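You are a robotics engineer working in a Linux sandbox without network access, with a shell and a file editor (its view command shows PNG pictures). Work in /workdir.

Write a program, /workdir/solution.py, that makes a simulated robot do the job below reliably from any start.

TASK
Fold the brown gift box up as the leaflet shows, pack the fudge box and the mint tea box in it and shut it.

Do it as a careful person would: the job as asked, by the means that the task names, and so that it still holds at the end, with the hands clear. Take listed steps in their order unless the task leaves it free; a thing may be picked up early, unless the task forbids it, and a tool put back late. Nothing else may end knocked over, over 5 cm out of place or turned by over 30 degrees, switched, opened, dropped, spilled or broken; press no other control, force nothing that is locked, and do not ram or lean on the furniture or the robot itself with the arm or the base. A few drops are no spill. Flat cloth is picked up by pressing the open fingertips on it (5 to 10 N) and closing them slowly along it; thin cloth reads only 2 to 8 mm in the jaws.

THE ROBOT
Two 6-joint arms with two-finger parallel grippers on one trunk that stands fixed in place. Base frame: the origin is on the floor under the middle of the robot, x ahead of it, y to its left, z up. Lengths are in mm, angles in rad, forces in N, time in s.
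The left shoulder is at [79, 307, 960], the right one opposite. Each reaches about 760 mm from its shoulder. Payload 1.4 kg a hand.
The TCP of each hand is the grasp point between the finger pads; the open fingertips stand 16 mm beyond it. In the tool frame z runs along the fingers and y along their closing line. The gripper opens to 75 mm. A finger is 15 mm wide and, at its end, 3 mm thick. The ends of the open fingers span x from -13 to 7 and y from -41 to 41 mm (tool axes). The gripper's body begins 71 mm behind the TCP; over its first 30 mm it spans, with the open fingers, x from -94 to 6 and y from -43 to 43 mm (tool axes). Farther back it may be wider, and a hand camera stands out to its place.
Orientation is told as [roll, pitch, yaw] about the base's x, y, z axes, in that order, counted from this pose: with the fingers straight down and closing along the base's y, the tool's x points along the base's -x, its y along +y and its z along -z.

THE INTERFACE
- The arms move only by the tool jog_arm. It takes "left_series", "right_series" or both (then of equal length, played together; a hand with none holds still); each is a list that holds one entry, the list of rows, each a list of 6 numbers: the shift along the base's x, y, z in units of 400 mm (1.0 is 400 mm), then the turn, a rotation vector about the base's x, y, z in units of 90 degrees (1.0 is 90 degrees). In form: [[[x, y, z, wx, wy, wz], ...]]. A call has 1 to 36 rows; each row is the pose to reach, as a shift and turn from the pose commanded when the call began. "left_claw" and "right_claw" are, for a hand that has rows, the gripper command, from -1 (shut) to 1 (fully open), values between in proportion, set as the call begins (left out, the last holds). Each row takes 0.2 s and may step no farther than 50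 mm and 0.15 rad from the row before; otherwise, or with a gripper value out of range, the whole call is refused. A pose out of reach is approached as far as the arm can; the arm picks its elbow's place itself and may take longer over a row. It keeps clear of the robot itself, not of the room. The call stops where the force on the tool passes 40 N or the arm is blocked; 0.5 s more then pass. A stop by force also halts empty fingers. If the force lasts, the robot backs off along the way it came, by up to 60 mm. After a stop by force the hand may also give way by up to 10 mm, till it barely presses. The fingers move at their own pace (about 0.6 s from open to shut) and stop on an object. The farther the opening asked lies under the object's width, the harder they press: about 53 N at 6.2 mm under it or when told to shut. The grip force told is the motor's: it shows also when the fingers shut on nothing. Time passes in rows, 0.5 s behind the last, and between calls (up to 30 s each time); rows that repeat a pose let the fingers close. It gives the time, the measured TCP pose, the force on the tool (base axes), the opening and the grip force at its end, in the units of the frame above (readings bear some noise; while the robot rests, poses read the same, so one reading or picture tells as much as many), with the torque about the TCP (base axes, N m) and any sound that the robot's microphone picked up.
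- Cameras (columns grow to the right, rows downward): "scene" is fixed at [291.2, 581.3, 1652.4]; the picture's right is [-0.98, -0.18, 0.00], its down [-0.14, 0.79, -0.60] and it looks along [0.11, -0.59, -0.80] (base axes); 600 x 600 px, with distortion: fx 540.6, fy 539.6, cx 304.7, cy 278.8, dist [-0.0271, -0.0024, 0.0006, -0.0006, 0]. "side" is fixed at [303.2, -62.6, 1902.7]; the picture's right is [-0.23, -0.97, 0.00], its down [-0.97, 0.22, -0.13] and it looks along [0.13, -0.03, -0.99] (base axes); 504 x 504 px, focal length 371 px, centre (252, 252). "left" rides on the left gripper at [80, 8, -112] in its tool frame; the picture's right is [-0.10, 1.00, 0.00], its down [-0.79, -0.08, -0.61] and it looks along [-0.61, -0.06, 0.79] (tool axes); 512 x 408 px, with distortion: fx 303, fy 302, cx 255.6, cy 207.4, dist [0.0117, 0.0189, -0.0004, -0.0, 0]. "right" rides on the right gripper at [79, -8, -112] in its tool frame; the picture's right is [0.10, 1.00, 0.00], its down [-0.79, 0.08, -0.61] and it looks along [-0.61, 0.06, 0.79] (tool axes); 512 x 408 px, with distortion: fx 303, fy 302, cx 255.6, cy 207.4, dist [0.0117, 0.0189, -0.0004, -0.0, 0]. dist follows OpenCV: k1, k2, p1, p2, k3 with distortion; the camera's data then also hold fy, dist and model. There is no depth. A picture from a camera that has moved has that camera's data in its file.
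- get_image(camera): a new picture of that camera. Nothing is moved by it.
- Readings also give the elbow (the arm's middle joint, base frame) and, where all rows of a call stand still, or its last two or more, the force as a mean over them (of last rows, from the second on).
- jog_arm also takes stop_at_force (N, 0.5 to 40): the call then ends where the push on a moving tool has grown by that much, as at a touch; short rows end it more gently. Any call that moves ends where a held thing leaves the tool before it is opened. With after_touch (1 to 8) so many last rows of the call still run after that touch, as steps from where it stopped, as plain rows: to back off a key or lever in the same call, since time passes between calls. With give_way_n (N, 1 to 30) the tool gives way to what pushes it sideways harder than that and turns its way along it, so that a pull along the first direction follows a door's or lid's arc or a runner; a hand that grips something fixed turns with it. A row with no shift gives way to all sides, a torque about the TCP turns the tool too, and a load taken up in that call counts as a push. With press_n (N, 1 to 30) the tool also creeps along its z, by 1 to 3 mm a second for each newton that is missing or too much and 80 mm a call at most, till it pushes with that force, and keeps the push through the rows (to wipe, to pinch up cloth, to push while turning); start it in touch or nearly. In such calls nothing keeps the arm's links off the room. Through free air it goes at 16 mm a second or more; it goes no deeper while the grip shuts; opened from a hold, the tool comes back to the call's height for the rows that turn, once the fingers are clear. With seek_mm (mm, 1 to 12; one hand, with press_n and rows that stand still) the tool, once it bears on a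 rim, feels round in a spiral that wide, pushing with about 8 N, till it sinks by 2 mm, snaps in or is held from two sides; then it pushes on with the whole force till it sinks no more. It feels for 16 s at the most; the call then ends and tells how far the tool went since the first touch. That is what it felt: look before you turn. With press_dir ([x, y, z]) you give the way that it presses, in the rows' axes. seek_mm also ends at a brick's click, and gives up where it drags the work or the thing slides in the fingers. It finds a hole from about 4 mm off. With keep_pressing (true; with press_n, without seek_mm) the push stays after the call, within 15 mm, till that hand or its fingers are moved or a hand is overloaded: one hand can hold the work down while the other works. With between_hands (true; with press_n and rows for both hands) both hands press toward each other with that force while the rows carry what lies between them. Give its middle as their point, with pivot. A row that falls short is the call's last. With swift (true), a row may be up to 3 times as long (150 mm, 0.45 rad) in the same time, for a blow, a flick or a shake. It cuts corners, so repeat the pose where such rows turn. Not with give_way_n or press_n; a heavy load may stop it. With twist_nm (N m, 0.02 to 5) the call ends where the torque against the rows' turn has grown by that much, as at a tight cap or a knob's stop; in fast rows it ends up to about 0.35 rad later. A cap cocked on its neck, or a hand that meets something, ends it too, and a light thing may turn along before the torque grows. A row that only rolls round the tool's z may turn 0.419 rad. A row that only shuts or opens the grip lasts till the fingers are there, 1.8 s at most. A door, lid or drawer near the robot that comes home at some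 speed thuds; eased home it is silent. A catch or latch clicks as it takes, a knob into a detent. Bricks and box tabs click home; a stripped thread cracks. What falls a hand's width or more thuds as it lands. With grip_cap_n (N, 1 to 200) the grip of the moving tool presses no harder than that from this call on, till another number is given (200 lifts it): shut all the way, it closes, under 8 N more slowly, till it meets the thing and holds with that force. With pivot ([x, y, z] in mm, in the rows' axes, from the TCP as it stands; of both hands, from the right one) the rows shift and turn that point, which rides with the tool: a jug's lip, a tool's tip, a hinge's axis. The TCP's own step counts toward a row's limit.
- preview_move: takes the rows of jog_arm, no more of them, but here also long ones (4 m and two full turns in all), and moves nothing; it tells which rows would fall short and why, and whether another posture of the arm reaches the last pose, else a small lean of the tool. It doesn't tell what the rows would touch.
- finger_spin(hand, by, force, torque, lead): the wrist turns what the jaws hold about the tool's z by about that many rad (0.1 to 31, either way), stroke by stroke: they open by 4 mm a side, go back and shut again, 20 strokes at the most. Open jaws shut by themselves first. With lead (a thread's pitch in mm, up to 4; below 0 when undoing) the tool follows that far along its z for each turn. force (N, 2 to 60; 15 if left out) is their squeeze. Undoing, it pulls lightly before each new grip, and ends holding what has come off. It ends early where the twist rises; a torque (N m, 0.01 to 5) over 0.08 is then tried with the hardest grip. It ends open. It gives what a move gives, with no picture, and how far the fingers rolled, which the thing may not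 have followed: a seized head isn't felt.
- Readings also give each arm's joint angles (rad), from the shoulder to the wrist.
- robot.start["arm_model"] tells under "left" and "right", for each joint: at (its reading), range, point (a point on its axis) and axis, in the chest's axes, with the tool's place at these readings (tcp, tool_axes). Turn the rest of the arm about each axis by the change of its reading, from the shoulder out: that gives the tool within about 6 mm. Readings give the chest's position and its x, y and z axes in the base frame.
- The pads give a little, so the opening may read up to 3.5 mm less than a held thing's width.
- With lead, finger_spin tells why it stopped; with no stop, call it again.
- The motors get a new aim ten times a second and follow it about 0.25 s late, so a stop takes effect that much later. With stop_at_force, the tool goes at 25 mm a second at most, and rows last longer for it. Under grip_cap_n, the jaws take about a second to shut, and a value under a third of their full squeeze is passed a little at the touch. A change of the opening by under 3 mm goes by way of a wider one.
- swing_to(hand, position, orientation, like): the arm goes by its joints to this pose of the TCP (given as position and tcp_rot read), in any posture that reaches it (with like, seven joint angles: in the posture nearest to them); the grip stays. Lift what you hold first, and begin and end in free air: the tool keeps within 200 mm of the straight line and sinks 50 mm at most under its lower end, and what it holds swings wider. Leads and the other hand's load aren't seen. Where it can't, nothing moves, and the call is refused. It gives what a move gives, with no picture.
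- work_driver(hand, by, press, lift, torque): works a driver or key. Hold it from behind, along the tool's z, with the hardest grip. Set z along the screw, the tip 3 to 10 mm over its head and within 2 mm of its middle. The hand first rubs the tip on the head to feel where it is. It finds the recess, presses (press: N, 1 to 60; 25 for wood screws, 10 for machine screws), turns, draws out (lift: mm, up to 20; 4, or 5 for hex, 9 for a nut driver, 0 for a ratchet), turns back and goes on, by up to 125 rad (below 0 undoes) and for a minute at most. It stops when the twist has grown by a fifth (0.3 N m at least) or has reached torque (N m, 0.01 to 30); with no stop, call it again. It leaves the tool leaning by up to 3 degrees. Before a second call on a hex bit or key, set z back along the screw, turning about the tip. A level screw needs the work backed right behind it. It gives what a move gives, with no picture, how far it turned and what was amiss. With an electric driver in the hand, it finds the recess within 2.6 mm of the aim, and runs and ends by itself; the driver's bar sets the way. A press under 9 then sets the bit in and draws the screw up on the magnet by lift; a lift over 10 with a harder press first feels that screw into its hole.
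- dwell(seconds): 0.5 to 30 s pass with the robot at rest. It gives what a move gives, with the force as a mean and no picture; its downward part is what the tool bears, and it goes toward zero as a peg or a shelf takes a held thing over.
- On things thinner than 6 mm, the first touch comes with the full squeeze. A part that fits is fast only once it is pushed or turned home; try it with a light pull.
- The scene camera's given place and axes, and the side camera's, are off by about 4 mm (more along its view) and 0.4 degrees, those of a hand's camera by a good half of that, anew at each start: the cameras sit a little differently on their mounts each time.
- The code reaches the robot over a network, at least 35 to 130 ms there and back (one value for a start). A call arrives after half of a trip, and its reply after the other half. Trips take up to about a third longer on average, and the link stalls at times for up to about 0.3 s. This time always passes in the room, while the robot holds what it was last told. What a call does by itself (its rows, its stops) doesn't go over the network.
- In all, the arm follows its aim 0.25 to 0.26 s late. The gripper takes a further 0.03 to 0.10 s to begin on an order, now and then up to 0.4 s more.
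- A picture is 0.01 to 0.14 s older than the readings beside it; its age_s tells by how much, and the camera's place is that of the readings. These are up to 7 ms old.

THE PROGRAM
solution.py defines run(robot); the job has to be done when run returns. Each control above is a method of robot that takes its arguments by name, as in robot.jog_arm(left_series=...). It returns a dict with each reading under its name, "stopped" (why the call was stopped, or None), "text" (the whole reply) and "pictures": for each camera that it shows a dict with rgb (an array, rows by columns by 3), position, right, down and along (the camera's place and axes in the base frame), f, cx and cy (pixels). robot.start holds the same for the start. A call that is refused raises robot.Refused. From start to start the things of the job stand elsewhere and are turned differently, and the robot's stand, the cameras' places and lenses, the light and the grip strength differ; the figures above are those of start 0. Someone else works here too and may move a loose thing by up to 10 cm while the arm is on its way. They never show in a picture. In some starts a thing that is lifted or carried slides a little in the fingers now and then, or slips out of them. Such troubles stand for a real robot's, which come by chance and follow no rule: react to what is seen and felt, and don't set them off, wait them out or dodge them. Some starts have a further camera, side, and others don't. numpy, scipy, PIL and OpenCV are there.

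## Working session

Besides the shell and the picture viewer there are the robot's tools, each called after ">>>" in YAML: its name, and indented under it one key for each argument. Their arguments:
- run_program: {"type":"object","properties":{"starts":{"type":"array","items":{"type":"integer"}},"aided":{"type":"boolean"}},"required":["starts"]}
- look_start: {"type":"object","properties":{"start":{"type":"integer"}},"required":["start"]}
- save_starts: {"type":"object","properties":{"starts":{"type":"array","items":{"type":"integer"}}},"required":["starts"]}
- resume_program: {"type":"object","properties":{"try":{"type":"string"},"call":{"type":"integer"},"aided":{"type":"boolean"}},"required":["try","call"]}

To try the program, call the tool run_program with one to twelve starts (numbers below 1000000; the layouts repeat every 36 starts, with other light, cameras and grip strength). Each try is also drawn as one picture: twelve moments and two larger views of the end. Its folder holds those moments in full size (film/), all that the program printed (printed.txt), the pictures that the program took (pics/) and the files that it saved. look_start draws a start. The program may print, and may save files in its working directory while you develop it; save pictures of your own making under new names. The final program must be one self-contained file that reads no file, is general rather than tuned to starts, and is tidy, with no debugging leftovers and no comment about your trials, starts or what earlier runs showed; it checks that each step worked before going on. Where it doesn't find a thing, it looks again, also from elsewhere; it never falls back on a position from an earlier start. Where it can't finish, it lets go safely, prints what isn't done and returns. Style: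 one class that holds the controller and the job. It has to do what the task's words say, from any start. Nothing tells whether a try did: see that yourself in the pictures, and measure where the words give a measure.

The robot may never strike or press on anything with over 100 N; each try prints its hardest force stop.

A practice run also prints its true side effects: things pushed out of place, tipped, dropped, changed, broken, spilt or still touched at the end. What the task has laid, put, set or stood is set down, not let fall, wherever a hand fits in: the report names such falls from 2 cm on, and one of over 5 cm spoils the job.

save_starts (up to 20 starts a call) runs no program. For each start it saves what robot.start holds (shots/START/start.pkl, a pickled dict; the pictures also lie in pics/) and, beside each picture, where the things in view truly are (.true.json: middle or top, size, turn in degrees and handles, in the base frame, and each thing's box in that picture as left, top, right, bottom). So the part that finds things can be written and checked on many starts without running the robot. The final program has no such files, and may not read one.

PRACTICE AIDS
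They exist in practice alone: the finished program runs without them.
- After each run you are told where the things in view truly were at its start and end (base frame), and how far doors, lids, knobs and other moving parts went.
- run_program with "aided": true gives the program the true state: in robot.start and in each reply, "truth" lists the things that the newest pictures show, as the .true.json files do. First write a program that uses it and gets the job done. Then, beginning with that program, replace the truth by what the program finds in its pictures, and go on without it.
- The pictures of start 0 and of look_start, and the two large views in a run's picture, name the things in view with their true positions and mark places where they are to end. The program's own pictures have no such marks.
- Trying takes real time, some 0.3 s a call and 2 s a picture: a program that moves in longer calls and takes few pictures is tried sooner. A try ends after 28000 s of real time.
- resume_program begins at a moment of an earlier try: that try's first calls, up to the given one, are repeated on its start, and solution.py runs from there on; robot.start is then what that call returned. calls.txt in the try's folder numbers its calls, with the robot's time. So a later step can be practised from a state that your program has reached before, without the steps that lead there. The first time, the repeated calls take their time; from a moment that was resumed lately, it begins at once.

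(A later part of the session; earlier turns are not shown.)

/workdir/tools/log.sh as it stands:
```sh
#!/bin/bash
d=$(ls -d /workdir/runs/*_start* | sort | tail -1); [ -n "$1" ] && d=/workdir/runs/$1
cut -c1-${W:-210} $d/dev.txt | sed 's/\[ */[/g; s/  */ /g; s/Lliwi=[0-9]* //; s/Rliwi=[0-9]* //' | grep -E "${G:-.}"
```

View /workdir/v/a.png

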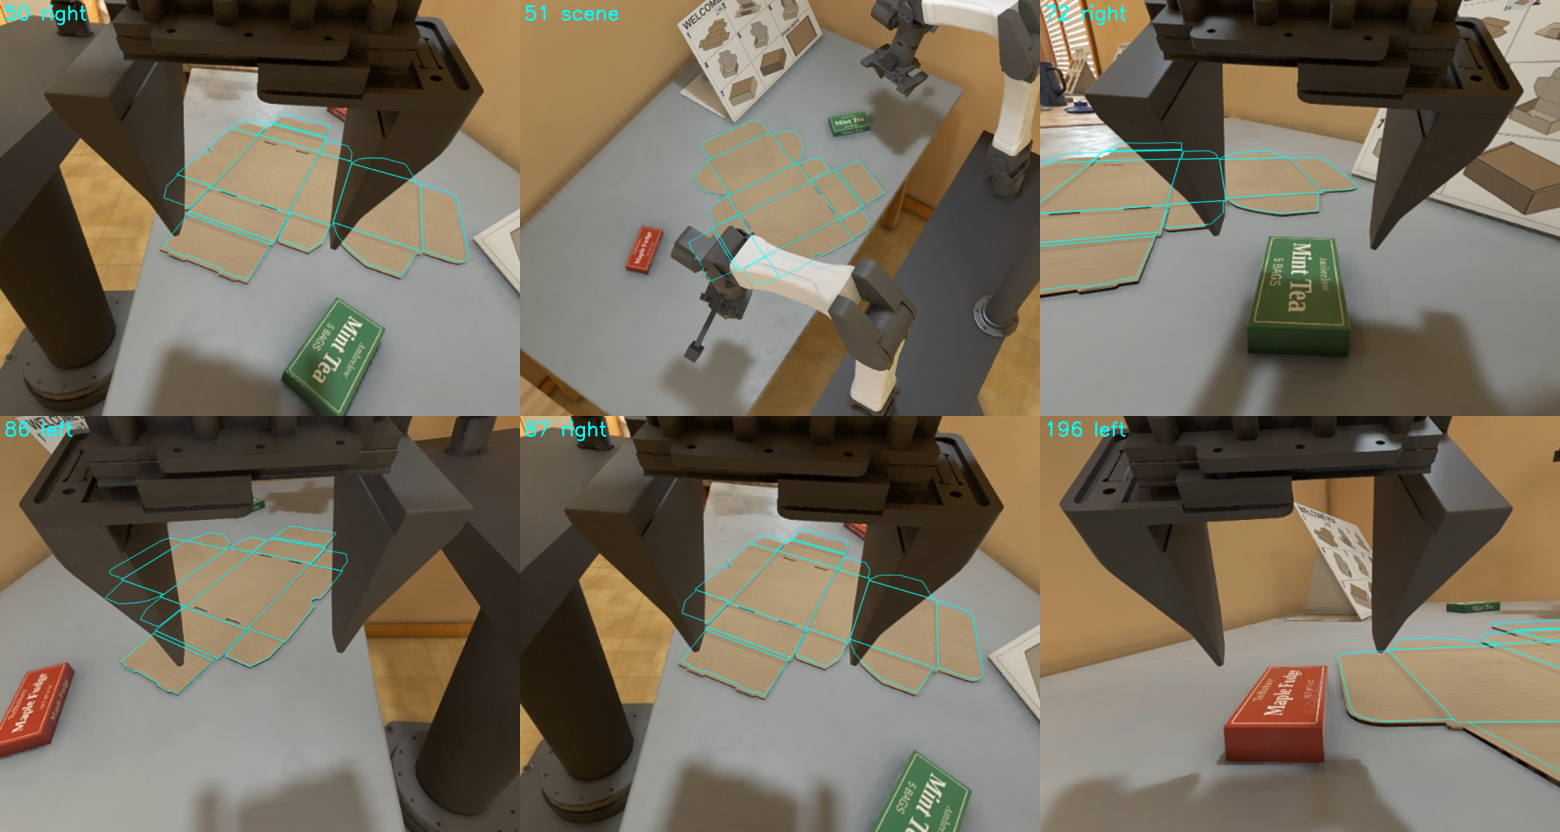

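```bash
cd /workdir && W=200 tools/log.sh 076_start28 | sed -n '/^== 2 /,/^== 3 /p;/^== 11/,$p' | sed 's/Rbaea.*box/ box/' | cut -c1-190 | head -90; echo; W=200 tools/log.sh 076_start3 | sed -n '/^== 2 /,/^== 3 /p' | head -40
```

```text
== 2 call 110 t=151 box[358, 65, 742]28/0
 fold up the front wall f[451, 451, 750]36/0 m[250, -340, 750]-45/0
#115 EST 0.96 [354.4 65.8 28.4] d[0.4 1.2 0.1] | box[358, 65, 742]28/0
#121 EST 0.83 [352. 64.5 28.3] d[-2.4 -1.3 -0.1] | box[358, 65, 742]28/0
#123 pinched L[-101 -63 10] e[-4 2 8] a1 F[0 2 26] g61.9 R[-137 317 189] e[2 1 -1] a0 F[1 1 1] g0.2 | box[355, 63, 742]28/0
#124 rocked L[-89 -62 35] e[-9 3 9] a2 F[-5 3 27] g60.0 R[-137 317 189] e[2 1 -1] a0 F[1 1 1] g0.2 | frwa=49 box[355, 63, 741]28/0
#130 EST 0.84 [348.9 64.9 28.5] d[-3.1 0.4 0.2] | frwa=19 box[356, 64, 742]28/0
#132 pinched L[91 124 3] e[-3 3 1] a1 F[0 2 22] g71.9 R[-135 318 188] e[2 0 -2] a0 F[1 0 0] g0.2 | frwa=19 box[356, 64, 742]28/0
#133 rocked L[84 123 27] e[4 2 -3] a1 F[6 1 23] g56.9 R[-135 318 188] e[2 0 -2] a0 F[1 0 2] g0.2 | bawa=40 frwa=19 Lbaea=24 Louwa=2 box[353, 62, 745]28/2
#141 EST 0.60 [349.3 61.3 28.1] d[0.3 -3.7 -0.5] frwa=20 | bawa=10 frwa=19 Lbaea=9 box[353, 61, 741]29/0
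#143 20.0 R[-128 57 7] e[2 1 1] a1 F[-5 0 2] g0.2 | bawa=10 frwa=20 Lbaea=9 box[354, 61, 741]29/0
#144 55.0 R[-106 60 37] e[0 0 0] a0 F[-4 0 -2] g0.2 | bawa=10 frwa=52 Lbaea=9 box[355, 61, 742]29/0
#145 90 R[-60 58 50] e[8 2 5] a2 F[-6 1 2] g0.2 | bawa=10 frwa=96 Lbaea=9 box[355, 61, 741]29/0
#146 146 R[-63 63 4] e[-33 14 -25] a8 F[-7 1 5] g0.2 | bawa=10 frwa=90 Lbaea=9 box[355, 61, 741]29/0
#146 FAIL fold_front_wall<stand_front_wall L[39 38 8] e[0 4 1] a1 F[3 3 21] g0.0 R[-63 63 4] e[-33 14 -25] a8 F[-7 1 5] g0.2 | bawa=10 frwa=90 Lbaea=9 box[355, 61, 741]29/0
Trouble in the step "fold up the front wall": the front wall does not give way.
 #148 NOTE ['stopped in row 2 (left hand): the force on the tool passed its limit at 40 N (the readings are from after the stop); the commanded pose is now the measured one']
#161 EST 0.48 [373.8 64.7 36.1] d[24.5 3.5 8.1] | bawa=11 frwa=54 Lbaea=9 box[377, 66, 742]36/1
#164 drag L[-1 190 6] e[-2 -1 1] a1 F[-1 -3 8] g0.0 R[-36 178 6] e[-2 0 1] a0 F[6 0 6] g0.0 | bawa=11 frwa=54 Lbaea=9 box[369, 63, 742]33/0
#170 EST 0.24 [364. 64.2 33.5] d[9. 4.2 3.5] | bawa=11 frwa=54 Lbaea=9 box[370, 63, 753]33/11
#174 EST 0.24 [365. 63.9 33.5] d[10. 3.9 3.5] | bawa=11 frwa=54 Lbaea=9 box[370, 63, 753]33/11
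#179 EST 0.25 [366.4 65.2 33.9] d[11.4 5.2 3.9] | bawa=11 frwa=54 Lbaea=9 box[370, 63, 753]33/11
#186 EST 0.61 [365.4 62.7 33. ] d[-1. -2.5 -0.8] frwa=54 | bawa=11 frwa=54 Lbaea=9 box[369, 63, 741]34/0
#188 45.0 R[-93 61 39] e[21 2 10] a5 F[-2 1 1] g0.0 | bawa=11 frwa=68 Lbaea=9 box[369, 62, 741]34/0
#189 55.0 R[-80 61 44] e[25 2 6] a5 F[0 1 -2] g0.0 | bawa=11 frwa=78 Lbaea=9 box[369, 62, 741]34/0
#190 90 R[-53 59 52] e[16 4 8] a3 F[-4 0 2] g0.0 | bawa=11 frwa=108 Lbaea=9 box[369, 62, 741]34/0
#191 146 R[-23 54 36] e[7 5 6] a2 F[-7 0 11] g0.0 | bawa=11 frwa=143 Lbaea=9 Lfrea=-15 Rfrea=-15 box[369, 62, 741]34/0
#199 EST 0.65 [365.3 60.7 33.4] d[-0.1 -2. 0.4] | bawa=11 frwa=85 Lbaea=9 Lfrea=-9 Rfrea=-9 box[370, 63, 754]34/11
#199 SHOWS front wall 0.94 true 84.6
== 3 call 199 t=273 bawa=11 frwa=85 Lbaea=9 Lfrea=-9 Rfrea=-9 box[370, 63, 754]34/11
== 11 call 411 t=625 bawa=84 frwa=90 Lbaea=90 Lfrea=93 Linwa=23 Lliwi=-9 Louwa=48  box[420, -3, 741]-1/0
 lock the left side f[451, 451, 750]36/0 m[250, -340, 750]-45/0
#416 EST 0.33 [419.9 -4.1 -1.5] d[0.5 -0.1 -0.1] | bawa=84 frwa=90 Lbaea=90 Lfrea=93 Linwa=23 Lliwi=-9 Louwa=48  box[420, -3, 741]-1/0
#420 held L[-41 339 191] e[-1 -2 1] a0 F[2 0 2] g0.0 R[-66 47 33] e[-1 2 -2] a1 F[0 -2 6] g2.3 | bawa=84 frwa=90 Lbaea=90 Lfrea=93 Linwa=23 Lliwi=-9 Louwa=48 Rbaea=90 Rfrea=90 Rinwa=96 Rouwa
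#422 roll 60 L[13 93 79] e[-2 2 0] a0 F[-4 3 2] g75.0 | bawa=84 frwa=90 Lbaea=91 Lfrea=93 Linwa=50 Lliwi=-9 Louwa=90 Lwato=14  box[423, -4, 741]-1/0
#423 roll 90 L[17 80 68] e[2 -3 8] a1 F[-1 0 3] g65.9 | bawa=84 frwa=90 Lbaea=91 Lfrea=93 Linwa=73 Lliwi=-9 Louwa=90 Lwato=14  box[423, -4, 741]-1/0
#424 roll 120 L[19 77 53] e[4 -6 7] a2 F[0 0 3] g50.2 | bawa=84 frwa=90 Lbaea=90 Lfrea=93 Linwa=106 Lliwi=-9 Louwa=88 Lwato=14  box[423, -4, 741]-1/0
#425 roll 150 L[19 82 38] e[4 -8 6] a2 F[1 -2 0] g32.9 | bawa=84 frwa=90 Lbaea=90 Lfrea=93 Linwa=136 Lliwi=-9 Louwa=90 Lwato=10  box[423, -4, 742]-1/0
 #426 NOTE ['stopped in row 4 (left hand): the held thing left the tool; the commanded pose is now the measured one']
#427 roll 170 L[19 91 32] e[4 -7 6] a2 F[0 -2 3] g16.9 | bawa=84 frwa=90 Lbaea=90 Lfrea=90 Linwa=125 Lliwi=-9 Louwa=90 Lwato=45  box[423, -4, 742]-1/0
 #432 NOTE ['stopped in row 3 (left hand): the held thing left the tool; the commanded pose is now the measured one']
#433 loose L[29 100 28] e[1 1 3] a0 F[-3 3 4] g10.1 | bawa=85 frwa=90 Lbaea=90 Lfrea=90 Linwa=123 Lliwi=-9 Louwa=90 Lwato=54  box[434, 3, 741]0/0
 #434 NOTE ['stopped in row 2 (left hand): the held thing left the tool; the commanded pose is now the measured one']
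#435 press 16 9.3 L[31 98 24] e[3 -2 5] a1 F[-3 4 20] g12.2 R[-41 347 190] e[-1 0 0] a0 F[0 0 0] g35.2 | bawa=85 frwa=90 Lbaea=91 Lfrea=91 Linwa=107 Lliwi=-9 Louwa=90 Lwato=69 Rbaea=90 Rfrea
#436 press 26 9.3 L[28 100 19] e[0 1 0] a0 F[-2 2 29] g10.9 R[-41 347 190] e[-1 0 0] a0 F[-1 0 0] g35.2 | bawa=85 frwa=90 Lbaea=91 Lfrea=91 Linwa=109 Lliwi=-9 Louwa=90 Lwato=69 Rbaea=90 Rfre
#437 press 32 9.3 L[28 100 20] e[0 0 1] a1 F[-4 2 33] g10.8 R[-40 347 190] e[0 0 0] a0 F[-1 1 0] g35.2 | bawa=85 frwa=90 Lbaea=91 Lfrea=91 Linwa=109 Lliwi=-9 Louwa=90 Lwato=69 Rbaea=90 Rfrea
#438 press 32 8.6 L[29 100 20] e[1 0 1] a1 F[-5 4 35] g9.9 R[-40 347 190] e[0 0 0] a0 F[-1 -1 0] g35.2 | bawa=85 frwa=90 Lbaea=91 Lfrea=91 Linwa=110 Lliwi=-9 Louwa=90 Lwato=69 Rbaea=90 Rfrea
#439 press 35 8.0 L[28 100 21] e[0 0 2] a1 F[-3 2 37] g9.7 R[-40 347 190] e[0 0 0] a0 F[1 0 1] g35.2 | bawa=85 frwa=90 Lbaea=91 Lfrea=91 Linwa=110 Lliwi=-9 Louwa=90 Lwato=69 Rbaea=90 Rfrea=9
 #440 NOTE ['heard: click, click', 'stopped in row 3 (left hand): the force on the tool passed its limit at 40 N (the readings are from after the stop); the commanded pose is now the measure
 #441 NOTE ['stopped in row 6 (left hand): the force on the tool passed its limit at 44 N (the readings are from after the stop); the commanded pose is now the measured one']
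 #442 NOTE ['stopped in row 5 (left hand): the force on the tool passed its limit at 47 N (the readings are from after the stop); the commanded pose is now the measured one']
 #443 NOTE ['stopped in row 5 (left hand): the force on the tool passed its limit at 46 N (the readings are from after the stop); the commanded pose is now the measured one']
#443 FAIL press_home<lock_side L[35 95 28] e[0 0 0] a0 F[-1 0 7] g9.8 R[-40 347 190] e[0 0 0] a0 F[0 0 -1] g35.2 | bawa=85 frwa=90 Lbaea=90 Lfrea=90 Linwa=88 Lliwi=-9 Louwa=90 Lwato=92 Rbaea
Trouble in the step "lock the left side": the arms stopped: stopped in row 5 (left hand): the force on the tool passed its limit at 46 N (the readings are from after the stop); the commanded
#455 EST 0.40 [430.3 4.8 -3.6] d[10.3 3.3 -3.6] | bawa=85 frwa=90 Lbaea=90 Lfrea=90 Linwa=89 Lliwi=-9 Louwa=90 Lwato=91  box[430, 6, 741]-2/0
#459 held L[-42 346 188] e[-2 -1 -2] a1 F[-2 1 -1] g75.0 R[-65 43 34] e[0 -2 -1] a0 F[0 -3 9] g2.1 | bawa=85 frwa=90 Lbaea=90 Lfrea=90 Linwa=89 Lliwi=-9 Louwa=90 Lwato=91 Rbaea=90 Rfrea=90 R
#461 roll 60 L[14 81 68] e[-1 1 -2] a0 F[1 1 -2] g65.6 | bawa=85 frwa=90 Lbaea=90 Lfrea=90 Linwa=89 Lliwi=-9 Louwa=90 Lwato=91  box[424, 1, 742]0/0
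#462 roll 90 L[15 80 63] e[0 -3 3] a1 F[0 0 2] g65.6 | bawa=85 frwa=90 Lbaea=90 Lfrea=90 Linwa=89 Lliwi=-9 Louwa=90 Lwato=91  box[424, 1, 742]0/0
#463 roll 120 L[12 83 45] e[-3 0 -1] a1 F[1 1 0] g49.7 | bawa=85 frwa=90 Lbaea=90 Lfrea=90 Linwa=89 Lliwi=-9 Louwa=90 Lwato=90  box[424, 0, 742]0/0
#464 roll 150 L[12 91 30] e[-3 0 -2] a1 F[0 1 0] g32.0 | bawa=85 frwa=90 Lbaea=90 Lfrea=90 Linwa=90 Lliwi=-9 Louwa=90 Lwato=90  box[424, 0, 742]0/0
#465 roll 170 L[11 97 22] e[-4 -1 -3] a1 F[-1 1 0] g16.9 | bawa=85 frwa=90 Lbaea=90 Lfrea=90 Linwa=90 Lliwi=-9 Louwa=90 Lwato=90  box[424, -1, 742]0/0
#470 loose L[27 100 26] e[-1 1 1] a0 F[-1 1 0] g8.9 | bawa=85 frwa=90 Lbaea=90 Lfrea=90 Linwa=93 Lliwi=-9 Louwa=90 Lwato=88  box[439, 2, 742]0/0
#471 press 16 9.3 L[25 99 20] e[-3 -1 1] a0 F[-3 1 19] g9.8 R[-41 345 190] e[-1 -1 0] a1 F[-2 -1 -1] g35.4 | bawa=85 frwa=90 Lbaea=90 Lfrea=90 Linwa=89 Lliwi=-9 Louwa=90 Lwato=92 Rbaea=90 Rf
#472 press 26 9.3 L[23 101 17] e[-5 1 -2] a1 F[-2 0 28] g9.7 R[-41 345 190] e[-1 -1 0] a1 F[-2 0 -2] g35.4 | bawa=85 frwa=90 Lbaea=90 Lfrea=90 Linwa=89 Lliwi=-9 Louwa=90 Lwato=92 Rbaea=90 Rf
#473 press 32 9.3 L[23 101 16] e[-5 1 -3] a2 F[-3 1 34] g9.6 R[-41 345 190] e[-1 -1 0] a1 F[-2 0 -1] g35.4 | bawa=85 frwa=90 Lbaea=90 Lfrea=90 Linwa=89 Lliwi=-9 Louwa=90 Lwato=92 Rbaea=90 Rf
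#474 press 32 8.6 L[23 100 16] e[-5 0 -3] a2 F[-2 0 34] g9.6 R[-41 345 190] e[-1 -1 0] a1 F[-2 -1 -1] g35.4 | bawa=85 frwa=90 Lbaea=90 Lfrea=90 Linwa=89 Lliwi=-9 Louwa=90 Lwato=92 Rbaea=90 R
 #475 NOTE ['stopped in row 5 (left hand): the force on the tool passed its limit at 40 N (the readings are from after the stop); the commanded pose is now the measured one']
 #476 NOTE ['stopped in row 4 (left hand): the force on the tool passed its limit at 48 N (the readings are from after the stop); the commanded pose is now the measured one']
 #477 NOTE ['stopped in row 4 (left hand): the force on the tool passed its limit at 48 N (the readings are from after the stop); the commanded pose is now the measured one']
 #478 NOTE ['stopped in row 4 (left hand): the force on the tool passed its limit at 48 N (the readings are from after the stop); the commanded pose is now the measured one']
#478 FAIL press_home<lock_side L[31 96 25] e[0 0 0] a0 F[-2 1 9] g8.6 R[-45 344 188] e[0 0 0] a0 F[-2 0 0] g35.4 | bawa=85 frwa=90 Lbaea=90 Lfrea=90 Linwa=89 Lliwi=-9 Louwa=90 Lwato=92 Rbaea
Trouble in the step "lock the left side": the arms stopped: stopped in row 4 (left hand): the force on the tool passed its limit at 48 N (the readings are from after the stop); the commanded
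#490 EST 0.38 [437.4 3.7 -2.6] d[17.4 3.1 -2.6] | bawa=85 frwa=90 Lbaea=90 Lfrea=90 Linwa=89 Lliwi=-9 Louwa=90 Lwato=91  box[437, 5, 741]-2/0
#494 held L[-40 344 189] e[0 -2 -1] a1 F[-2 1 -1] g74.8 R[-65 45 34] e[0 0 -1] a1 F[3 -2 11] g2.3 | bawa=85 frwa=90 Lbaea=90 Lfrea=90 Linwa=89 Lliwi=-9 Louwa=90 Lwato=91 Rbaea=90 Rfrea=90 Ri
#496 roll 60 L[13 80 70] e[-2 -1 0] a1 F[-1 1 -2] g66.2 | bawa=85 frwa=90 Lbaea=90 Lfrea=90 Linwa=89 Lliwi=-9 Louwa=90 Lwato=91  box[425, -1, 742]0/0
#497 roll 90 L[15 80 63] e[0 -3 3] a1 F[0 0 1] g66.2 | bawa=85 frwa=90 Lbaea=90 Lfrea=90 Linwa=89 Lliwi=-9 Louwa=90 Lwato=91  box[425, -1, 742]0/0
#498 roll 120 L[12 83 45] e[-3 -1 -1] a1 F[0 0 1] g49.9 | bawa=85 frwa=90 Lbaea=90 Lfrea=90 Linwa=89 Lliwi=-9 Louwa=90 Lwato=90  box[425, -2, 742]0/0
#499 roll 150 L[12 89 30] e[-3 -2 -2] a1 F[0 0 1] g31.9 | bawa=85 frwa=90 Lbaea=90 Lfrea=90 Linwa=89 Lliwi=-9 Louwa=90 Lwato=90  box[425, -2, 742]0/0
#500 roll 170 L[12 96 24] e[-3 -2 -2] a1 F[-1 1 0] g16.9 | bawa=85 frwa=90 Lbaea=90 Lfrea=90 Linwa=89 Lliwi=-9 Louwa=90 Lwato=90  box[425, -2, 742]-1/0
#505 loose L[26 100 27] e[-2 1 1] a0 F[-2 1 0] g13.0 | bawa=85 frwa=90 Lbaea=90 Lfrea=90 Linwa=92 Lliwi=-9 Louwa=90 Lwato=87  box[441, 3, 741]0/0
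#506 press 16 9.3 L[26 100 21] e[-2 0 2] a0 F[-5 2 23] g9.6 R[-40 346 190] e[0 1 0] a1 F[-1 -1 -1] g35.2 | bawa=85 frwa=90 Lbaea=90 Lfrea=90 Linwa=88 Lliwi=-9 Louwa=90 Lwato=93 Rbaea=90 Rfre
#507 press 26 9.3 L[23 102 16] e[-5 2 -3] a1 F[-4 2 27] g9.5 R[-41 346 190] e[-1 0 0] a1 F[-2 -1 0] g35.2 | bawa=85 frwa=90 Lbaea=90 Lfrea=90 Linwa=88 Lliwi=-9 Louwa=90 Lwato=93 Rbaea=90 Rfr
#508 press 32 9.3 L[22 102 16] e[-6 2 -2] a2 F[-2 2 35] g9.8 R[-41 346 190] e[-1 1 0] a1 F[-1 -1 0] g35.2 | bawa=85 frwa=90 Lbaea=90 Lfrea=90 Linwa=88 Lliwi=-9 Louwa=90 Lwato=93 Rbaea=90 Rfr
#509 press 32 8.6 L[23 103 16] e[-5 3 -2] a2 F[-2 2 34] g9.5 R[-41 346 190] e[-1 1 0] a1 F[-1 -1 0] g35.2 | bawa=85 frwa=90 Lbaea=90 Lfrea=90 Linwa=88 Lliwi=-9 Louwa=90 Lwato=93 Rbaea=90 Rfr
 #510 NOTE ['stopped in row 4 (left hand): the force on the tool passed its limit at 41 N (the readings are from after the stop); the commanded pose is now the measured one']
 #511 NOTE ['stopped in row 4 (left hand): the force on the tool passed its limit at 46 N (the readings are from after the stop); the commanded pose is now the measured one']
 #512 NOTE ['stopped in row 4 (left hand): the force on the tool passed its limit at 49 N (the readings are from after the stop); the commanded pose is now the measured one']
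 #513 NOTE ['stopped in row 4 (left hand): the force on the tool passed its limit at 50 N (the readings are from after the stop); the commanded pose is now the measured one']
#513 FAIL press_home<lock_side L[29 97 25] e[0 0 0] a0 F[-2 1 8] g8.9 R[-41 346 188] e[0 0 0] a0 F[0 0 0] g35.2 | bawa=85 frwa=90 Lbaea=90 Lfrea=90 Linwa=88 Lliwi=-9 Louwa=90 Lwato=92 Rbaea=
Trouble in the step "lock the left side": the arms stopped: stopped in row 4 (left hand): the force on the tool passed its limit at 50 N (the readings are from after the stop); the commanded

== 2 call 136 t=175 box[359, 78, 742]25/0
 fold up the front wall f[463, 427, 750]179/0 m[429, -413, 750]0/0
#141 EST 0.95 [352. 70. 25.3] d[0.4 -0.5 0. ] | box[359, 78, 742]25/0
#147 EST 0.81 [351.6 69.4 25.2] d[-0.4 -0.6 -0. ] | box[359, 78, 742]25/0
#149 pinched L[-102 -61 6] e[-5 4 4] a1 F[-2 -1 24] g64.0 R[-119 322 189] e[2 -1 -1] a0 F[-2 0 0] g0.0 | box[357, 77, 742]25/0
#150 rocked L[-89 -61 31] e[-8 4 4] a2 F[-4 0 25] g61.1 R[-119 322 189] e[2 -1 -1] a0 F[-2 -1 0] g0.0 | frwa=49 box[357, 77, 741]25/0
#156 EST 0.88 [349.4 69.5 25.2] d[-2.2 0.1 -0. ] | frwa=19 box[357, 77, 742]25/0
#158 pinched L[92 123 2] e[-2 2 0] a1 F[1 0 19] g68.9 R[-116 323 189] e[3 -1 -1] a0 F[-1 -1 0] g0.0 | frwa=19 box[359, 77, 742]25/0
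#159 rocked L[82 123 26] e[3 2 -3] a1 F[6 0 22] g57.5 R[-116 323 189] e[3 -1 -1] a0 F[-1 -1 -1] g0.0 | bawa=44 frwa=19 Lbaea=17 box[356, 76, 744]25/1
#167 EST 0.60 [347.5 67.9 24.8] d[-2. -1.6 -0.4] frwa=22 | bawa=11 frwa=19 Lbaea=4 li=-2 box[356, 76, 741]25/0
#169 22.082096706869912 R[-126 53 12] e[3 -3 3] a1 F[-6 1 2] g0.0 | bawa=11 frwa=18 Lbaea=4 box[357, 76, 741]25/0
#170 55.0 R[-110 54 38] e[-5 -6 0] a1 F[-7 0 0] g0.0 | bawa=11 frwa=45 Lbaea=4 box[358, 76, 741]26/0
#171 90 R[-105 57 40] e[-36 1 -4] a8 F[-15 4 9] g0.0 | bawa=11 frwa=48 Lbaea=4 box[359, 76, 741]26/0
#171 FAIL fold_front_wall<stand_front_wall L[38 34 7] e[-2 3 1] a1 F[4 0 20] g0.0 R[-105 57 40] e[-36 1 -4] a8 F[-15 4 9] g0.0 | bawa=11 frwa=48 Lbaea=4 box[359, 76, 741]26/0
Trouble in the step "fold up the front wall": the front wall does not give way.
 #173 NOTE ['stopped in row 1 (left hand): the force on the tool passed its limit at 40 N (the readings are from after the stop); the commanded pose is now the measured one']
#186 EST 0.75 [369.2 72. 29.4] d[21.7 4.1 4.6] | bawa=13 frwa=23 Lbaea=4 box[376, 80, 742]30/0
#189 item [415.9 -424.1 0.9] 0.94 L[177 291 191] e[0 -1 1] a0 F[0 1 0] g74.8 R[-226 424 67] e[-3 -4 -3] a1 F[0 0 1] g74.9 | bawa=13 frwa=23 Lbaea=4 box[376, 80, 742]30/0
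#191 gripped L[177 290 192] e[0 -1 2] a0 F[0 0 -2] g74.8 R[-205 454 9] e[-2 -1 0] a0 F[0 0 0] g53.0 | bawa=13 frwa=23 Lbaea=4 box[376, 80, 742]30/0
#194 in hand [6.7 -3.6] 0.99 L[177 290 192] e[0 -1 2] a0 F[1 0 0] g74.8 R[-201 457 38] e[-1 -1 -2] a0 F[0 0 -2] g53.0 | bawa=13 frwa=23 Lbaea=4 box[376, 80, 742]30/0
#196 down L[177 290 192] e[0 -1 2] a0 F[0 0 0] g74.8 R[-209 451 9] e[-3 -3 -3] a1 F[0 0 2] g53.0 | bawa=13 frwa=23 Lbaea=4 box[376, 80, 742]30/0
#203 EST 0.74 [368.9 72.1 29.5] d[-0.3 0.2 0.1] | bawa=13 frwa=23 Lbaea=4 box[376, 80, 742]30/0
#206 item [411.2 -423.7 0.2] 0.95 L[179 294 188] e[-1 0 -2] a0 F[-3 0 -1] g74.8 R[-231 421 67] e[-3 -4 -3] a1 F[-1 0 0] g74.7 | bawa=13 frwa=23 Lbaea=4 box[376, 80, 742]30/0
#208 gripped L[179 295 188] e[0 0 -2] a0 F[-2 -1 -1] g74.8 R[-210 450 8] e[-2 -2 -1] a0 F[-1 -1 1] g53.1 | bawa=13 frwa=23 Lbaea=4 box[376, 80, 742]30/0
#211 in hand [0.4 1.4] 0.92 L[179 295 188] e[0 0 -2] a0 F[-3 0 1] g74.8 R[-199 458 41] e[2 0 1] a1 F[-1 -1 0] g52.7 | bawa=13 frwa=23 Lbaea=4 box[376, 80, 742]30/0
#213 down L[180 295 188] e[0 0 -2] a0 F[-2 0 -1] g74.8 R[-202 455 9] e[-1 -2 1] a0 F[0 -1 4] g52.7 | bawa=13 frwa=23 Lbaea=4 box[376, 80, 742]30/0
#220 EST 0.73 [368.8 72. 29.5] d[-0. -0.1 -0. ] | bawa=13 frwa=23 Lbaea=4 box[376, 80, 742]30/0
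#223 drag L[-12 185 7] e[9 4 2] a3 F[6 2 7] g0.3 R[-6 188 6] e[6 -2 1] a2 F[5 0 5] g0.1 | bawa=13 frwa=23 Lbaea=4 box[372, 76, 741]30/0
#224 drag L[-19 182 7] e[11 5 1] a3 F[3 2 7] g0.3 R[-13 190 6] e[5 -1 0] a1 F[4 -1 5] g0.1 | bawa=13 frwa=23 Lbaea=4 box[368, 71, 741]29/0
#230 EST 0.75 [360.5 63.8 29.3] d[5.5 3.8 -0.7] | bawa=13 frwa=23 Lbaea=4 box[368, 71, 742]29/0
#237 EST 0.65 [360.3 62.6 29.3] d[-0.3 -1.3 -0. ] frwa=25 | bawa=13 frwa=23 Lbaea=4 box[369, 70, 741]30/0
#239 25.161723396364863 R[-126 56 14] e[2 -1 2] a1 F[-6 0 1] g0.1 | bawa=13 frwa=23 Lbaea=4 box[369, 70, 741]30/0
#240 55.0 R[-110 57 36] e[-5 -3 -1] a1 F[-4 -1 -2] g0.1 | bawa=13 frwa=47 Lbaea=4 box[370, 70, 741]30/0
#241 90 R[-57 57 52] e[11 2 8] a3 F[-6 1 1] g0.1 | bawa=13 frwa=101 Lbaea=4 box[370, 70, 741]30/0
#242 146 R[-23 56 36] e[6 6 7] a2 F[-8 3 11] g0.1 | bawa=13 frwa=142 Lbaea=4 Lfrea=-14 Rfrea=-14 box[370, 70, 741]30/0
#250 EST 0.83 [362.5 62.9 29.6] d[2.2 0.3 0.4] | bawa=13 frwa=84 Lbaea=4 Lfrea=-8 Rfrea=-8 box[371, 71, 755]30/12
#250 SHOWS front wall 0.92 true 84.4
== 3 call 250 t=328 bawa=13 frwa=84 Lbaea=4 Lfrea=-8 Rfrea=-8 box[371, 71, 755]30/12
```

```bash
cd /workdir && for s in 1 23 9 12 32; do echo S$s; W=200 tools/log.sh 076_start$s | sed -n '/^== 2 /,/^== 3 /p' | grep -v 'EST.*] |' | cut -c1-150; done; W=100 tools/log.sh 076_start9 | grep '^==' | cut -c1-40 | tr '\n' ';'
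```

```text
S1
== 2 call 74 t=95 box[363, 31, 742]23/0
 fold up the front wall f[503, 427, 750]0/0 m[236, -504, 750]99/0
#87 pinched L[-101 -64 5] e[-3 1 3] a1 F[-2 -1 22] g66.5 R[-119 325 188] e[1 1 -2] a0 F[-2 -1 -1] g0.0 | box[362, 31, 742]23/0
#88 rocked L[-91 -63 31] e[-9 2 3] a2 F[-5 2 25] g60.9 R[-119 325 189] e[1 1 -1] a0 F[-1 -1 0] g0.0 | frwa=49 box[362, 31, 741]23/0
#96 pinched L[93 120 1] e[-1 -1 0] a0 F[-1 0 20] g69.2 R[-117 326 189] e[2 2 -1] a0 F[-2 -1 -1] g0.0 | frwa=20 box[364, 32, 742]23/0
#97 rocked L[77 119 21] e[-2 -2 -8] a2 F[3 -1 20] g44.0 R[-118 326 189] e[1 1 -1] a0 F[-2 -1 -1] g0.0 | bawa=8 frwa=20 li=-2 box[363, 31, 742]23/0
#105 pinched L[96 123 2] e[3 2 0] a1 F[0 1 19] g64.3 R[-113 326 188] e[1 2 -2] a0 F[-1 -1 0] g0.0 | bawa=9 frwa=20 li=-2 box[364, 32, 742]22/0
#106 rocked L[82 121 25] e[4 0 -1] a1 F[4 0 24] g57.1 R[-112 326 189] e[2 2 -1] a0 F[-2 0 0] g0.0 | bawa=56 frwa=20 Lbaea=6 box[357, 30, 743]21/1
#114 EST 0.90 [353.8 24.2 21.5] d[-4.4 0.3 -1.5] frwa=20 | bawa=15 frwa=20 Lbaea=2 box[358, 29, 741]21/0
 #115 NOTE ['stopped in row 4 (right hand): the force on the tool passed its limit at 40 N (the readings are from after the stop); the commanded pose 
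#117 20.0 R[-132 53 7] e[-2 -3 1] a1 F[-5 0 1] g0.0 | bawa=15 frwa=18 Lbaea=2 box[358, 29, 741]21/0
#118 55.0 R[-108 57 38] e[-3 -3 0] a1 F[-3 0 -4] g0.0 | bawa=16 frwa=51 Lbaea=2 box[360, 29, 742]22/0
#119 90 R[-62 56 50] e[6 0 6] a2 F[-6 1 0] g0.0 | bawa=16 frwa=95 Lbaea=2 box[361, 29, 741]23/0
#120 146 R[-26 55 34] e[3 5 4] a2 F[-8 1 10] g0.0 | bawa=16 frwa=141 Lbaea=2 Lfrea=-12 Rfrea=-12 box[361, 29, 741]23/0
#130 SHOWS front wall 0.98 true 83.5
== 3 call 130 t=185 bawa=16 frwa=84 Lbaea=2 Lfrea=-5 Rfrea=-5 box[363, 30, 759]23/16
S23
== 2 call 96 t=135 box[370, 32, 742]22/0
 fold up the front wall f[507, 417, 750]0/0 m[552, -319, 750]64/0
#109 pinched L[-101 -63 8] e[-4 2 6] a1 F[-3 0 23] g65.0 R[-124 324 190] e[-2 1 0] a1 F[1 0 1] g0.0 | box[368, 32, 742]22/0
#110 rocked L[-90 -62 32] e[-9 3 5] a2 F[-5 1 25] g60.8 R[-124 324 190] e[-2 1 0] a1 F[1 0 1] g0.0 | frwa=49 box[368, 32, 741]22/0
#118 pinched L[93 121 2] e[0 0 1] a1 F[1 -1 20] g69.6 R[-122 323 189] e[-2 0 -1] a1 F[1 0 0] g0.0 | frwa=19 box[369, 32, 742]22/0
#119 rocked L[76 120 20] e[-4 -1 -9] a2 F[2 -1 22] g39.6 R[-122 323 190] e[-2 0 0] a0 F[0 0 0] g0.0 | bawa=7 frwa=19 Lbaea=2 li=-2 box[368, 32, 742]21
#127 pinched L[97 124 2] e[3 3 1] a1 F[-1 2 21] g65.7 R[-118 323 190] e[-2 0 0] a0 F[1 0 0] g0.0 | bawa=8 frwa=19 Lbaea=2 li=-2 box[370, 33, 742]21/0
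#128 rocked L[84 122 27] e[6 1 0] a1 F[5 1 23] g57.1 R[-118 323 190] e[-2 0 0] a0 F[1 1 0] g0.0 | bawa=55 frwa=19 Lbaea=12 li=-2 box[366, 32, 743]20/1
#136 EST 0.62 [366. 34.7 20.6] d[-1.3 2. -1.4] frwa=18 | bawa=14 frwa=19 Lbaea=4 li=-2 box[366, 32, 741]20/0
 #137 NOTE ['stopped in row 4 (right hand): the force on the tool passed its limit at 40 N (the readings are from after the stop); the commanded pose 
#139 20.0 R[-131 56 6] e[-1 1 0] a0 F[-5 0 1] g0.0 | bawa=14 frwa=19 Lbaea=4 li=-2 box[366, 32, 741]20/0
#140 55.0 R[-108 58 38] e[-2 -1 0] a1 F[-4 0 -2] g0.0 | bawa=14 frwa=53 Lbaea=4 li=-2 box[367, 32, 742]20/0
#141 90 R[-62 59 49] e[7 4 5] a2 F[-6 2 0] g0.0 | bawa=14 frwa=98 Lbaea=4 li=-2 box[367, 32, 741]20/0
#142 146 R[-30 58 31] e[0 8 2] a2 F[-8 2 11] g0.0 | bawa=14 frwa=143 Lbaea=4 Lfrea=-17 li=-2 Rfrea=-17 box[367, 32, 741]20/0
#152 SHOWS front wall 0.91 true 85.0
== 3 call 152 t=218 bawa=14 frwa=85 Lbaea=4 Lfrea=-10 Rfrea=-10 box[369, 32, 756]20/13
S9
== 2 call 256 t=329 box[356, 40, 742]25/0
 fold up the front wall f[491, 428, 750]1/0 m[415, -419, 750]-180/0
#264 item [448. -406. 1.] 0.92 L[165 304 190] e[0 0 0] a0 F[1 -1 0] g0.2 R[-161 384 64] e[-4 -4 -6] a1 F[0 0 1] g75.2 | box[356, 40, 742]25/0
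#266 item [482.5 -381.5 5.5] 0.95 L[165 304 190] e[0 0 0] a0 F[1 -1 0] g0.2 R[-143 422 69] e[-1 0 -1] a1 F[-2 -2 0] g75.2 | box[356, 40, 742]25/0
#268 item [482.8 -381.2 5.8] 0.95 L[165 304 190] e[0 0 0] a0 F[1 0 1] g0.2 R[-102 418 68] e[0 1 -2] a0 F[-2 -2 1] g75.2 | box[356, 40, 742]25/0
#270 gripped L[165 304 190] e[0 0 0] a0 F[1 0 0] g0.2 R[-69 430 8] e[0 2 -1] a0 F[-1 0 0] g53.1 | box[356, 40, 742]25/0
#273 in hand [0.8 0. ] 0.95 L[165 304 190] e[0 0 0] a0 F[0 0 0] g0.2 R[-147 440 37] e[-3 -1 -3] a0 F[2 1 -1] g52.9 | box[356, 40, 742]25/0
#275 down L[165 304 190] e[0 0 0] a0 F[1 1 0] g0.2 R[-146 439 9] e[-1 -2 0] a1 F[0 -1 4] g52.9 | box[356, 40, 742]25/0
#285 item [422.6 -426.4 -0.4] 0.93 L[165 304 190] e[0 1 0] a0 F[0 0 0] g0.2 R[-165 383 66] e[-4 -3 -3] a1 F[0 0 1] g75.2 | box[356, 40, 742]25/0
#287 item [416.9 -424.1 0.9] 0.95 L[165 304 190] e[0 1 0] a0 F[-1 -1 0] g0.2 R[-174 430 69] e[0 2 0] a1 F[-1 -2 1] g75.2 | box[356, 40, 742]25/0
#289 gripped L[165 304 190] e[0 1 0] a0 F[-1 0 0] g0.2 R[-148 440 9] e[-2 1 0] a0 F[-1 -1 0] g53.2 | box[356, 40, 742]25/0
#292 in hand [0.1 -0.4] 0.94 L[165 304 190] e[0 1 0] a0 F[0 0 0] g0.2 R[-144 443 39] e[1 2 -1] a0 F[-1 0 -2] g53.1 | box[356, 40, 742]25/0
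#294 down L[165 304 190] e[0 1 0] a0 F[0 -1 1] g0.2 R[-145 441 9] e[-1 0 0] a0 F[0 -1 6] g53.1 | box[356, 40, 742]25/0
#304 item [424.6 -425.4 -1.4] 0.93 L[165 304 190] e[0 0 0] a0 F[0 1 0] g0.2 R[-158 385 66] e[-1 -3 -4] a1 F[-1 0 1] g75.0 | box[356, 40, 742]25/0
#306 item [420.9 -425.1 -0.1] 0.95 L[165 304 190] e[0 0 0] a0 F[0 0 0] g0.2 R[-171 428 67] e[1 0 -3] a1 F[0 -1 0] g75.0 | box[356, 40, 742]25/0
#308 gripped L[165 304 190] e[0 0 0] a0 F[1 0 0] g0.2 R[-144 443 8] e[-1 1 -1] a0 F[0 1 1] g53.4 | box[356, 40, 742]25/0
#311 in hand [0.1 0.1] 0.96 L[165 304 190] e[0 0 0] a0 F[0 0 1] g0.2 R[-142 444 42] e[2 3 2] a1 F[0 1 -1] g52.8 | box[356, 40, 742]25/0
#313 down L[165 304 190] e[0 0 0] a0 F[0 0 0] g0.2 R[-146 440 8] e[-1 -1 -1] a0 F[0 -1 3] g52.8 | box[356, 40, 742]25/0
#328 pinched L[-101 -61 6] e[-4 4 4] a1 F[-1 -1 23] g67.0 R[-131 321 187] e[-1 0 -3] a1 F[-3 -1 0] g63.8 | box[354, 39, 742]25/0
#329 rocked L[-89 -62 32] e[-7 3 4] a2 F[-3 0 25] g61.0 R[-130 321 188] e[0 0 -2] a1 F[-2 -2 0] g63.8 | frwa=48 box[354, 39, 741]25/0
#337 pinched L[95 122 1] e[1 1 -1] a0 F[1 -1 19] g68.1 R[-127 320 189] e[1 0 -1] a1 F[-3 0 -1] g63.8 | frwa=19 box[356, 40, 742]25/0
#338 rocked L[77 121 20] e[-2 0 -9] a2 F[2 -2 22] g42.6 R[-127 320 188] e[1 0 -2] a1 F[-1 -1 0] g63.8 | bawa=7 frwa=19 Lbaea=4 li=-2 box[354, 39, 742]
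#346 pinched L[96 123 1] e[3 2 -1] a1 F[3 0 20] g64.3 R[-122 319 189] e[2 0 -1] a1 F[-1 0 0] g63.8 | bawa=7 frwa=19 Lbaea=4 li=-2 box[356, 40, 742]24/
#347 rocked L[80 120 25] e[3 -1 -2] a1 F[4 0 26] g57.4 R[-122 319 189] e[2 0 -1] a1 F[0 0 0] g63.8 | bawa=54 frwa=19 Lbaea=12 box[348, 38, 743]23/1
#355 EST 0.50 [353. 33.7 23. ] d[-6.4 1.4 -1.6] frwa=22 | bawa=13 frwa=19 Lbaea=5 li=-2 box[348, 38, 741]23/0
#357 21.548714106326617 R[-128 57 8] e[1 1 0] a1 F[-5 0 3] g0.0 | bawa=13 frwa=20 Lbaea=5 li=-2 box[348, 38, 741]23/0
#358 55.0 R[-108 58 37] e[-3 -1 -1] a1 F[-5 0 -1] g0.0 | bawa=13 frwa=50 Lbaea=5 li=-2 box[349, 38, 742]23/0
#359 90 R[-59 57 48] e[9 1 3] a2 F[-6 1 1] g0.0 | bawa=13 frwa=100 Lbaea=5 li=-2 box[349, 38, 741]23/0
#360 146 R[-27 57 32] e[2 7 2] a2 F[-11 3 14] g0.0 | bawa=13 frwa=143 Lbaea=5 Lfrea=-17 li=-2 Rfrea=-17 box[349, 38, 741]23/0
#368 SHOWS front wall 0.72 true 86.0
== 3 call 368 t=486 bawa=14 frwa=86 Lbaea=5 Lfrea=-12 Rfrea=-12 box[351, 39, 756]23/13
S12
== 2 call 129 t=158 box[363, 29, 742]23/0
 fold up the front wall f[379, 420, 750]179/0 m[378, -422, 750]-180/0
#142 pinched L[-97 -63 9] e[0 2 8] a0 F[0 1 26] g69.8 R[-124 323 191] e[-2 0 1] a0 F[1 -1 0] g0.1 | box[362, 28, 742]23/0
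#143 rocked L[-89 -63 36] e[-6 2 7] a2 F[-4 2 26] g61.0 R[-124 323 191] e[-2 1 1] a0 F[0 0 0] g0.1 | frwa=49 box[363, 29, 741]23/0
#151 pinched L[94 121 4] e[0 0 2] a0 F[-2 1 22] g68.1 R[-125 322 190] e[-2 0 0] a0 F[-1 -1 1] g0.1 | frwa=20 box[365, 30, 742]23/0
#152 rocked L[84 123 29] e[6 2 0] a1 F[3 2 25] g57.6 R[-125 322 190] e[-2 0 0] a0 F[0 -1 0] g0.1 | bawa=46 frwa=20 Lbaea=14 box[363, 28, 743]23/1
#160 EST 0.68 [361.8 26.4 23.1] d[-2.6 -0.6 -0.4] frwa=21 | bawa=12 frwa=20 box[362, 27, 741]23/0
#162 21.251640621992564 R[-131 56 8] e[-1 0 1] a0 F[-6 0 1] g0.1 | bawa=12 frwa=20 box[362, 27, 741]23/0
#163 55.0 R[-107 58 38] e[-2 -1 1] a1 F[-6 0 -1] g0.1 | bawa=12 frwa=53 box[364, 27, 741]24/0
#164 90 R[-60 57 49] e[9 1 5] a2 F[-5 1 0] g0.1 | bawa=12 frwa=101 box[364, 27, 741]24/0
#165 146 R[-28 55 33] e[1 5 3] a1 F[-9 1 13] g0.1 | bawa=12 frwa=143 Lfrea=-16 Rfrea=-16 box[364, 27, 741]24/0
#173 SHOWS front wall 0.86 true 85.5
== 3 call 173 t=224 bawa=13 frwa=86 Lfrea=-12 Rfrea=-12 box[365, 27, 755]24/12
S32
== 2 call 167 t=216 box[360, 50, 742]21/0
 fold up the front wall f[636, 338, 750]-104/0 m[373, -422, 750]-1/0
#175 item [379. -427. -1.] 0.91 L[140 316 189] e[0 0 -1] a0 F[1 0 0] g0.0 R[-166 402 67] e[-3 -3 -3] a1 F[1 -1 0] g74.6 | box[360, 50, 742]21/0
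#177 item [377.1 -422.8 0.1] 0.94 L[140 316 189] e[0 0 -1] a0 F[1 0 0] g0.0 R[-188 437 67] e[-2 -1 -3] a1 F[-1 -2 0] g74.6 | box[360, 50, 742]21/0
#179 gripped L[140 316 189] e[0 0 -1] a0 F[2 -1 0] g0.0 R[-157 444 7] e[-3 -2 -2] a0 F[-1 -1 0] g51.7 | box[360, 50, 742]21/0
#182 in hand [7.3 -3.7] 0.99 L[140 316 189] e[0 0 -1] a0 F[1 0 0] g0.0 R[-153 449 39] e[-1 0 -1] a0 F[0 -1 -2] g51.6 | box[360, 50, 742]21/0
#184 down L[140 316 189] e[0 0 -1] a0 F[2 0 0] g0.0 R[-165 444 8] e[-5 -3 -5] a1 F[0 -1 3] g51.6 | box[360, 50, 742]21/0
#194 item [368.4 -424.6 -2.6] 0.88 L[140 316 189] e[0 1 -1] a0 F[0 0 0] g0.0 R[-166 410 75] e[-4 -3 -2] a1 F[0 0 1] g74.5 | box[360, 50, 742]21/0
#196 item [368.4 -424.6 0.4] 0.93 L[140 316 189] e[0 1 -1] a0 F[0 0 0] g0.0 R[-180 438 75] e[0 1 -2] a1 F[-1 -2 0] g74.5 | box[360, 50, 742]21/0
#198 gripped L[140 316 189] e[0 1 -1] a0 F[1 -1 0] g0.0 R[-165 444 7] e[-1 -1 -2] a0 F[0 -1 0] g51.6 | box[360, 50, 742]21/0
#201 in hand [-0.7 4.1] 0.91 L[140 316 189] e[0 1 -1] a0 F[1 0 0] g0.0 R[-153 449 39] e[-1 0 -1] a0 F[-2 -2 1] g51.6 | box[360, 50, 742]21/0
#203 down L[140 316 189] e[0 1 -1] a0 F[1 0 0] g0.0 R[-152 449 8] e[-1 0 3] a0 F[-1 0 6] g51.6 | box[360, 50, 742]21/0
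#213 item [382.1 -425.9 2.1] 0.90 L[140 316 189] e[-1 0 -1] a0 F[0 0 0] g0.0 R[-163 409 67] e[-3 -2 -3] a1 F[0 1 2] g74.6 | box[360, 50, 742]21/0
#215 item [380.4 -423.6 0.4] 0.94 L[140 316 189] e[-1 0 -1] a0 F[1 1 -1] g0.0 R[-185 438 65] e[-1 -2 -4] a1 F[-1 -2 0] g74.6 | box[360, 50, 742]21/0
#217 gripped L[140 316 189] e[-1 0 -1] a0 F[1 0 -1] g0.0 R[-154 447 7] e[-2 -1 -2] a0 F[0 -1 0] g51.7 | box[360, 50, 742]21/0
#220 in hand [6.8 -4.4] 0.99 L[140 316 189] e[-1 0 -1] a0 F[0 0 0] g0.0 R[-151 450 40] e[2 1 0] a0 F[1 0 -1] g51.7 | box[360, 50, 742]21/0
#222 down L[140 316 189] e[-1 0 -1] a0 F[1 1 0] g0.0 R[-165 441 9] e[-6 -6 -5] a2 F[0 -1 2] g51.7 | box[360, 50, 742]21/0
#237 pinched L[-99 -64 7] e[-2 1 5] a1 F[-1 1 25] g68.3 R[-105 328 187] e[-1 -1 -3] a1 F[-2 -1 0] g63.5 | box[358, 49, 742]21/0
#238 rocked L[-88 -62 32] e[-5 3 4] a2 F[-5 0 25] g61.1 R[-105 328 188] e[-1 0 -2] a1 F[-2 -1 -1] g63.5 | frwa=49 box[360, 50, 742]21/0
#246 pinched L[93 122 1] e[-1 1 0] a0 F[2 -1 20] g68.3 R[-108 326 188] e[0 -1 -2] a1 F[-2 -1 -1] g63.5 | frwa=20 box[362, 52, 742]21/0
#247 rocked L[82 121 25] e[3 0 -4] a1 F[6 0 22] g57.9 R[-108 326 188] e[0 -1 -2] a1 F[-2 0 0] g63.5 | bawa=46 frwa=20 Lbaea=14 box[359, 50, 744]21/1
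#255 EST 0.72 [360.2 47.1 21.5] d[-3.2 -0.5 0.5] frwa=23 | bawa=12 frwa=20 li=-2 box[358, 49, 741]21/0
#257 22.565483444748825 R[-128 57 10] e[1 1 1] a0 F[-6 0 2] g0.1 | bawa=12 frwa=21 li=-2 box[359, 49, 741]21/0
#258 55.0 R[-109 59 36] e[-4 -1 -2] a1 F[-5 1 -1] g0.1 | bawa=12 frwa=49 box[360, 49, 742]22/0
#259 90 R[-57 58 49] e[11 2 5] a2 F[-5 3 0] g0.1 | bawa=12 frwa=100 box[360, 49, 741]22/0
#260 146 R[-27 56 33] e[3 6 3] a2 F[-8 2 11] g0.1 | bawa=12 frwa=142 Lfrea=-14 Rfrea=-14 box[360, 49, 741]22/0
#268 SHOWS front wall 0.86 true 84.5
== 3 call 268 t=360 bawa=12 frwa=84 Lfrea=-9 Rfrea=-9 box[361, 50, 755]22/12
== 0 call 0 t=0 box[396, -5, 741]14/0;== 1 call 40 t=44 box[396, -5, 741]14/0;== 2 call 256 t=329 box[356, 40, 742]25/;== 3 call 368 t=486 bawa=14 frwa=86 Lbae;== 4 call 397 t=533 bawa=83 frwa=85 Lbae;== 5 call 424 t=567 bawa=80 frwa=86 Lfre;== 6 call 439 t=588 bawa=80 frwa=86 Lfre;== 7 call 466 t=645 bawa=70 frwa=86 Lbae;== 8 call 493 t=701 bawa=71 frwa=87 Lbae;== 9 call 522 t=746 bawa=71 frwa=87 Lbae;== 10 call 553 t=796 bawa=86 frwa=87 Lba;== 11 call 584 t=844 bawa=86 frwa=90 Lba;== 12 call 612 t=888 bawa=87 frwa=90 Lba;== 13 call 633 t=923 bawa=87 frwa=90 Lba;== 14 call 654 t=958 bawa=87 frwa=90 Lba;== 15 call 689 t=1013 bawa=86 frwa=90 Lb;== 16 call 712 t=1052 bawa=87 frwa=90 Lb;== end call 762 t=1132 bawa=91 frwa=87 L;
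```

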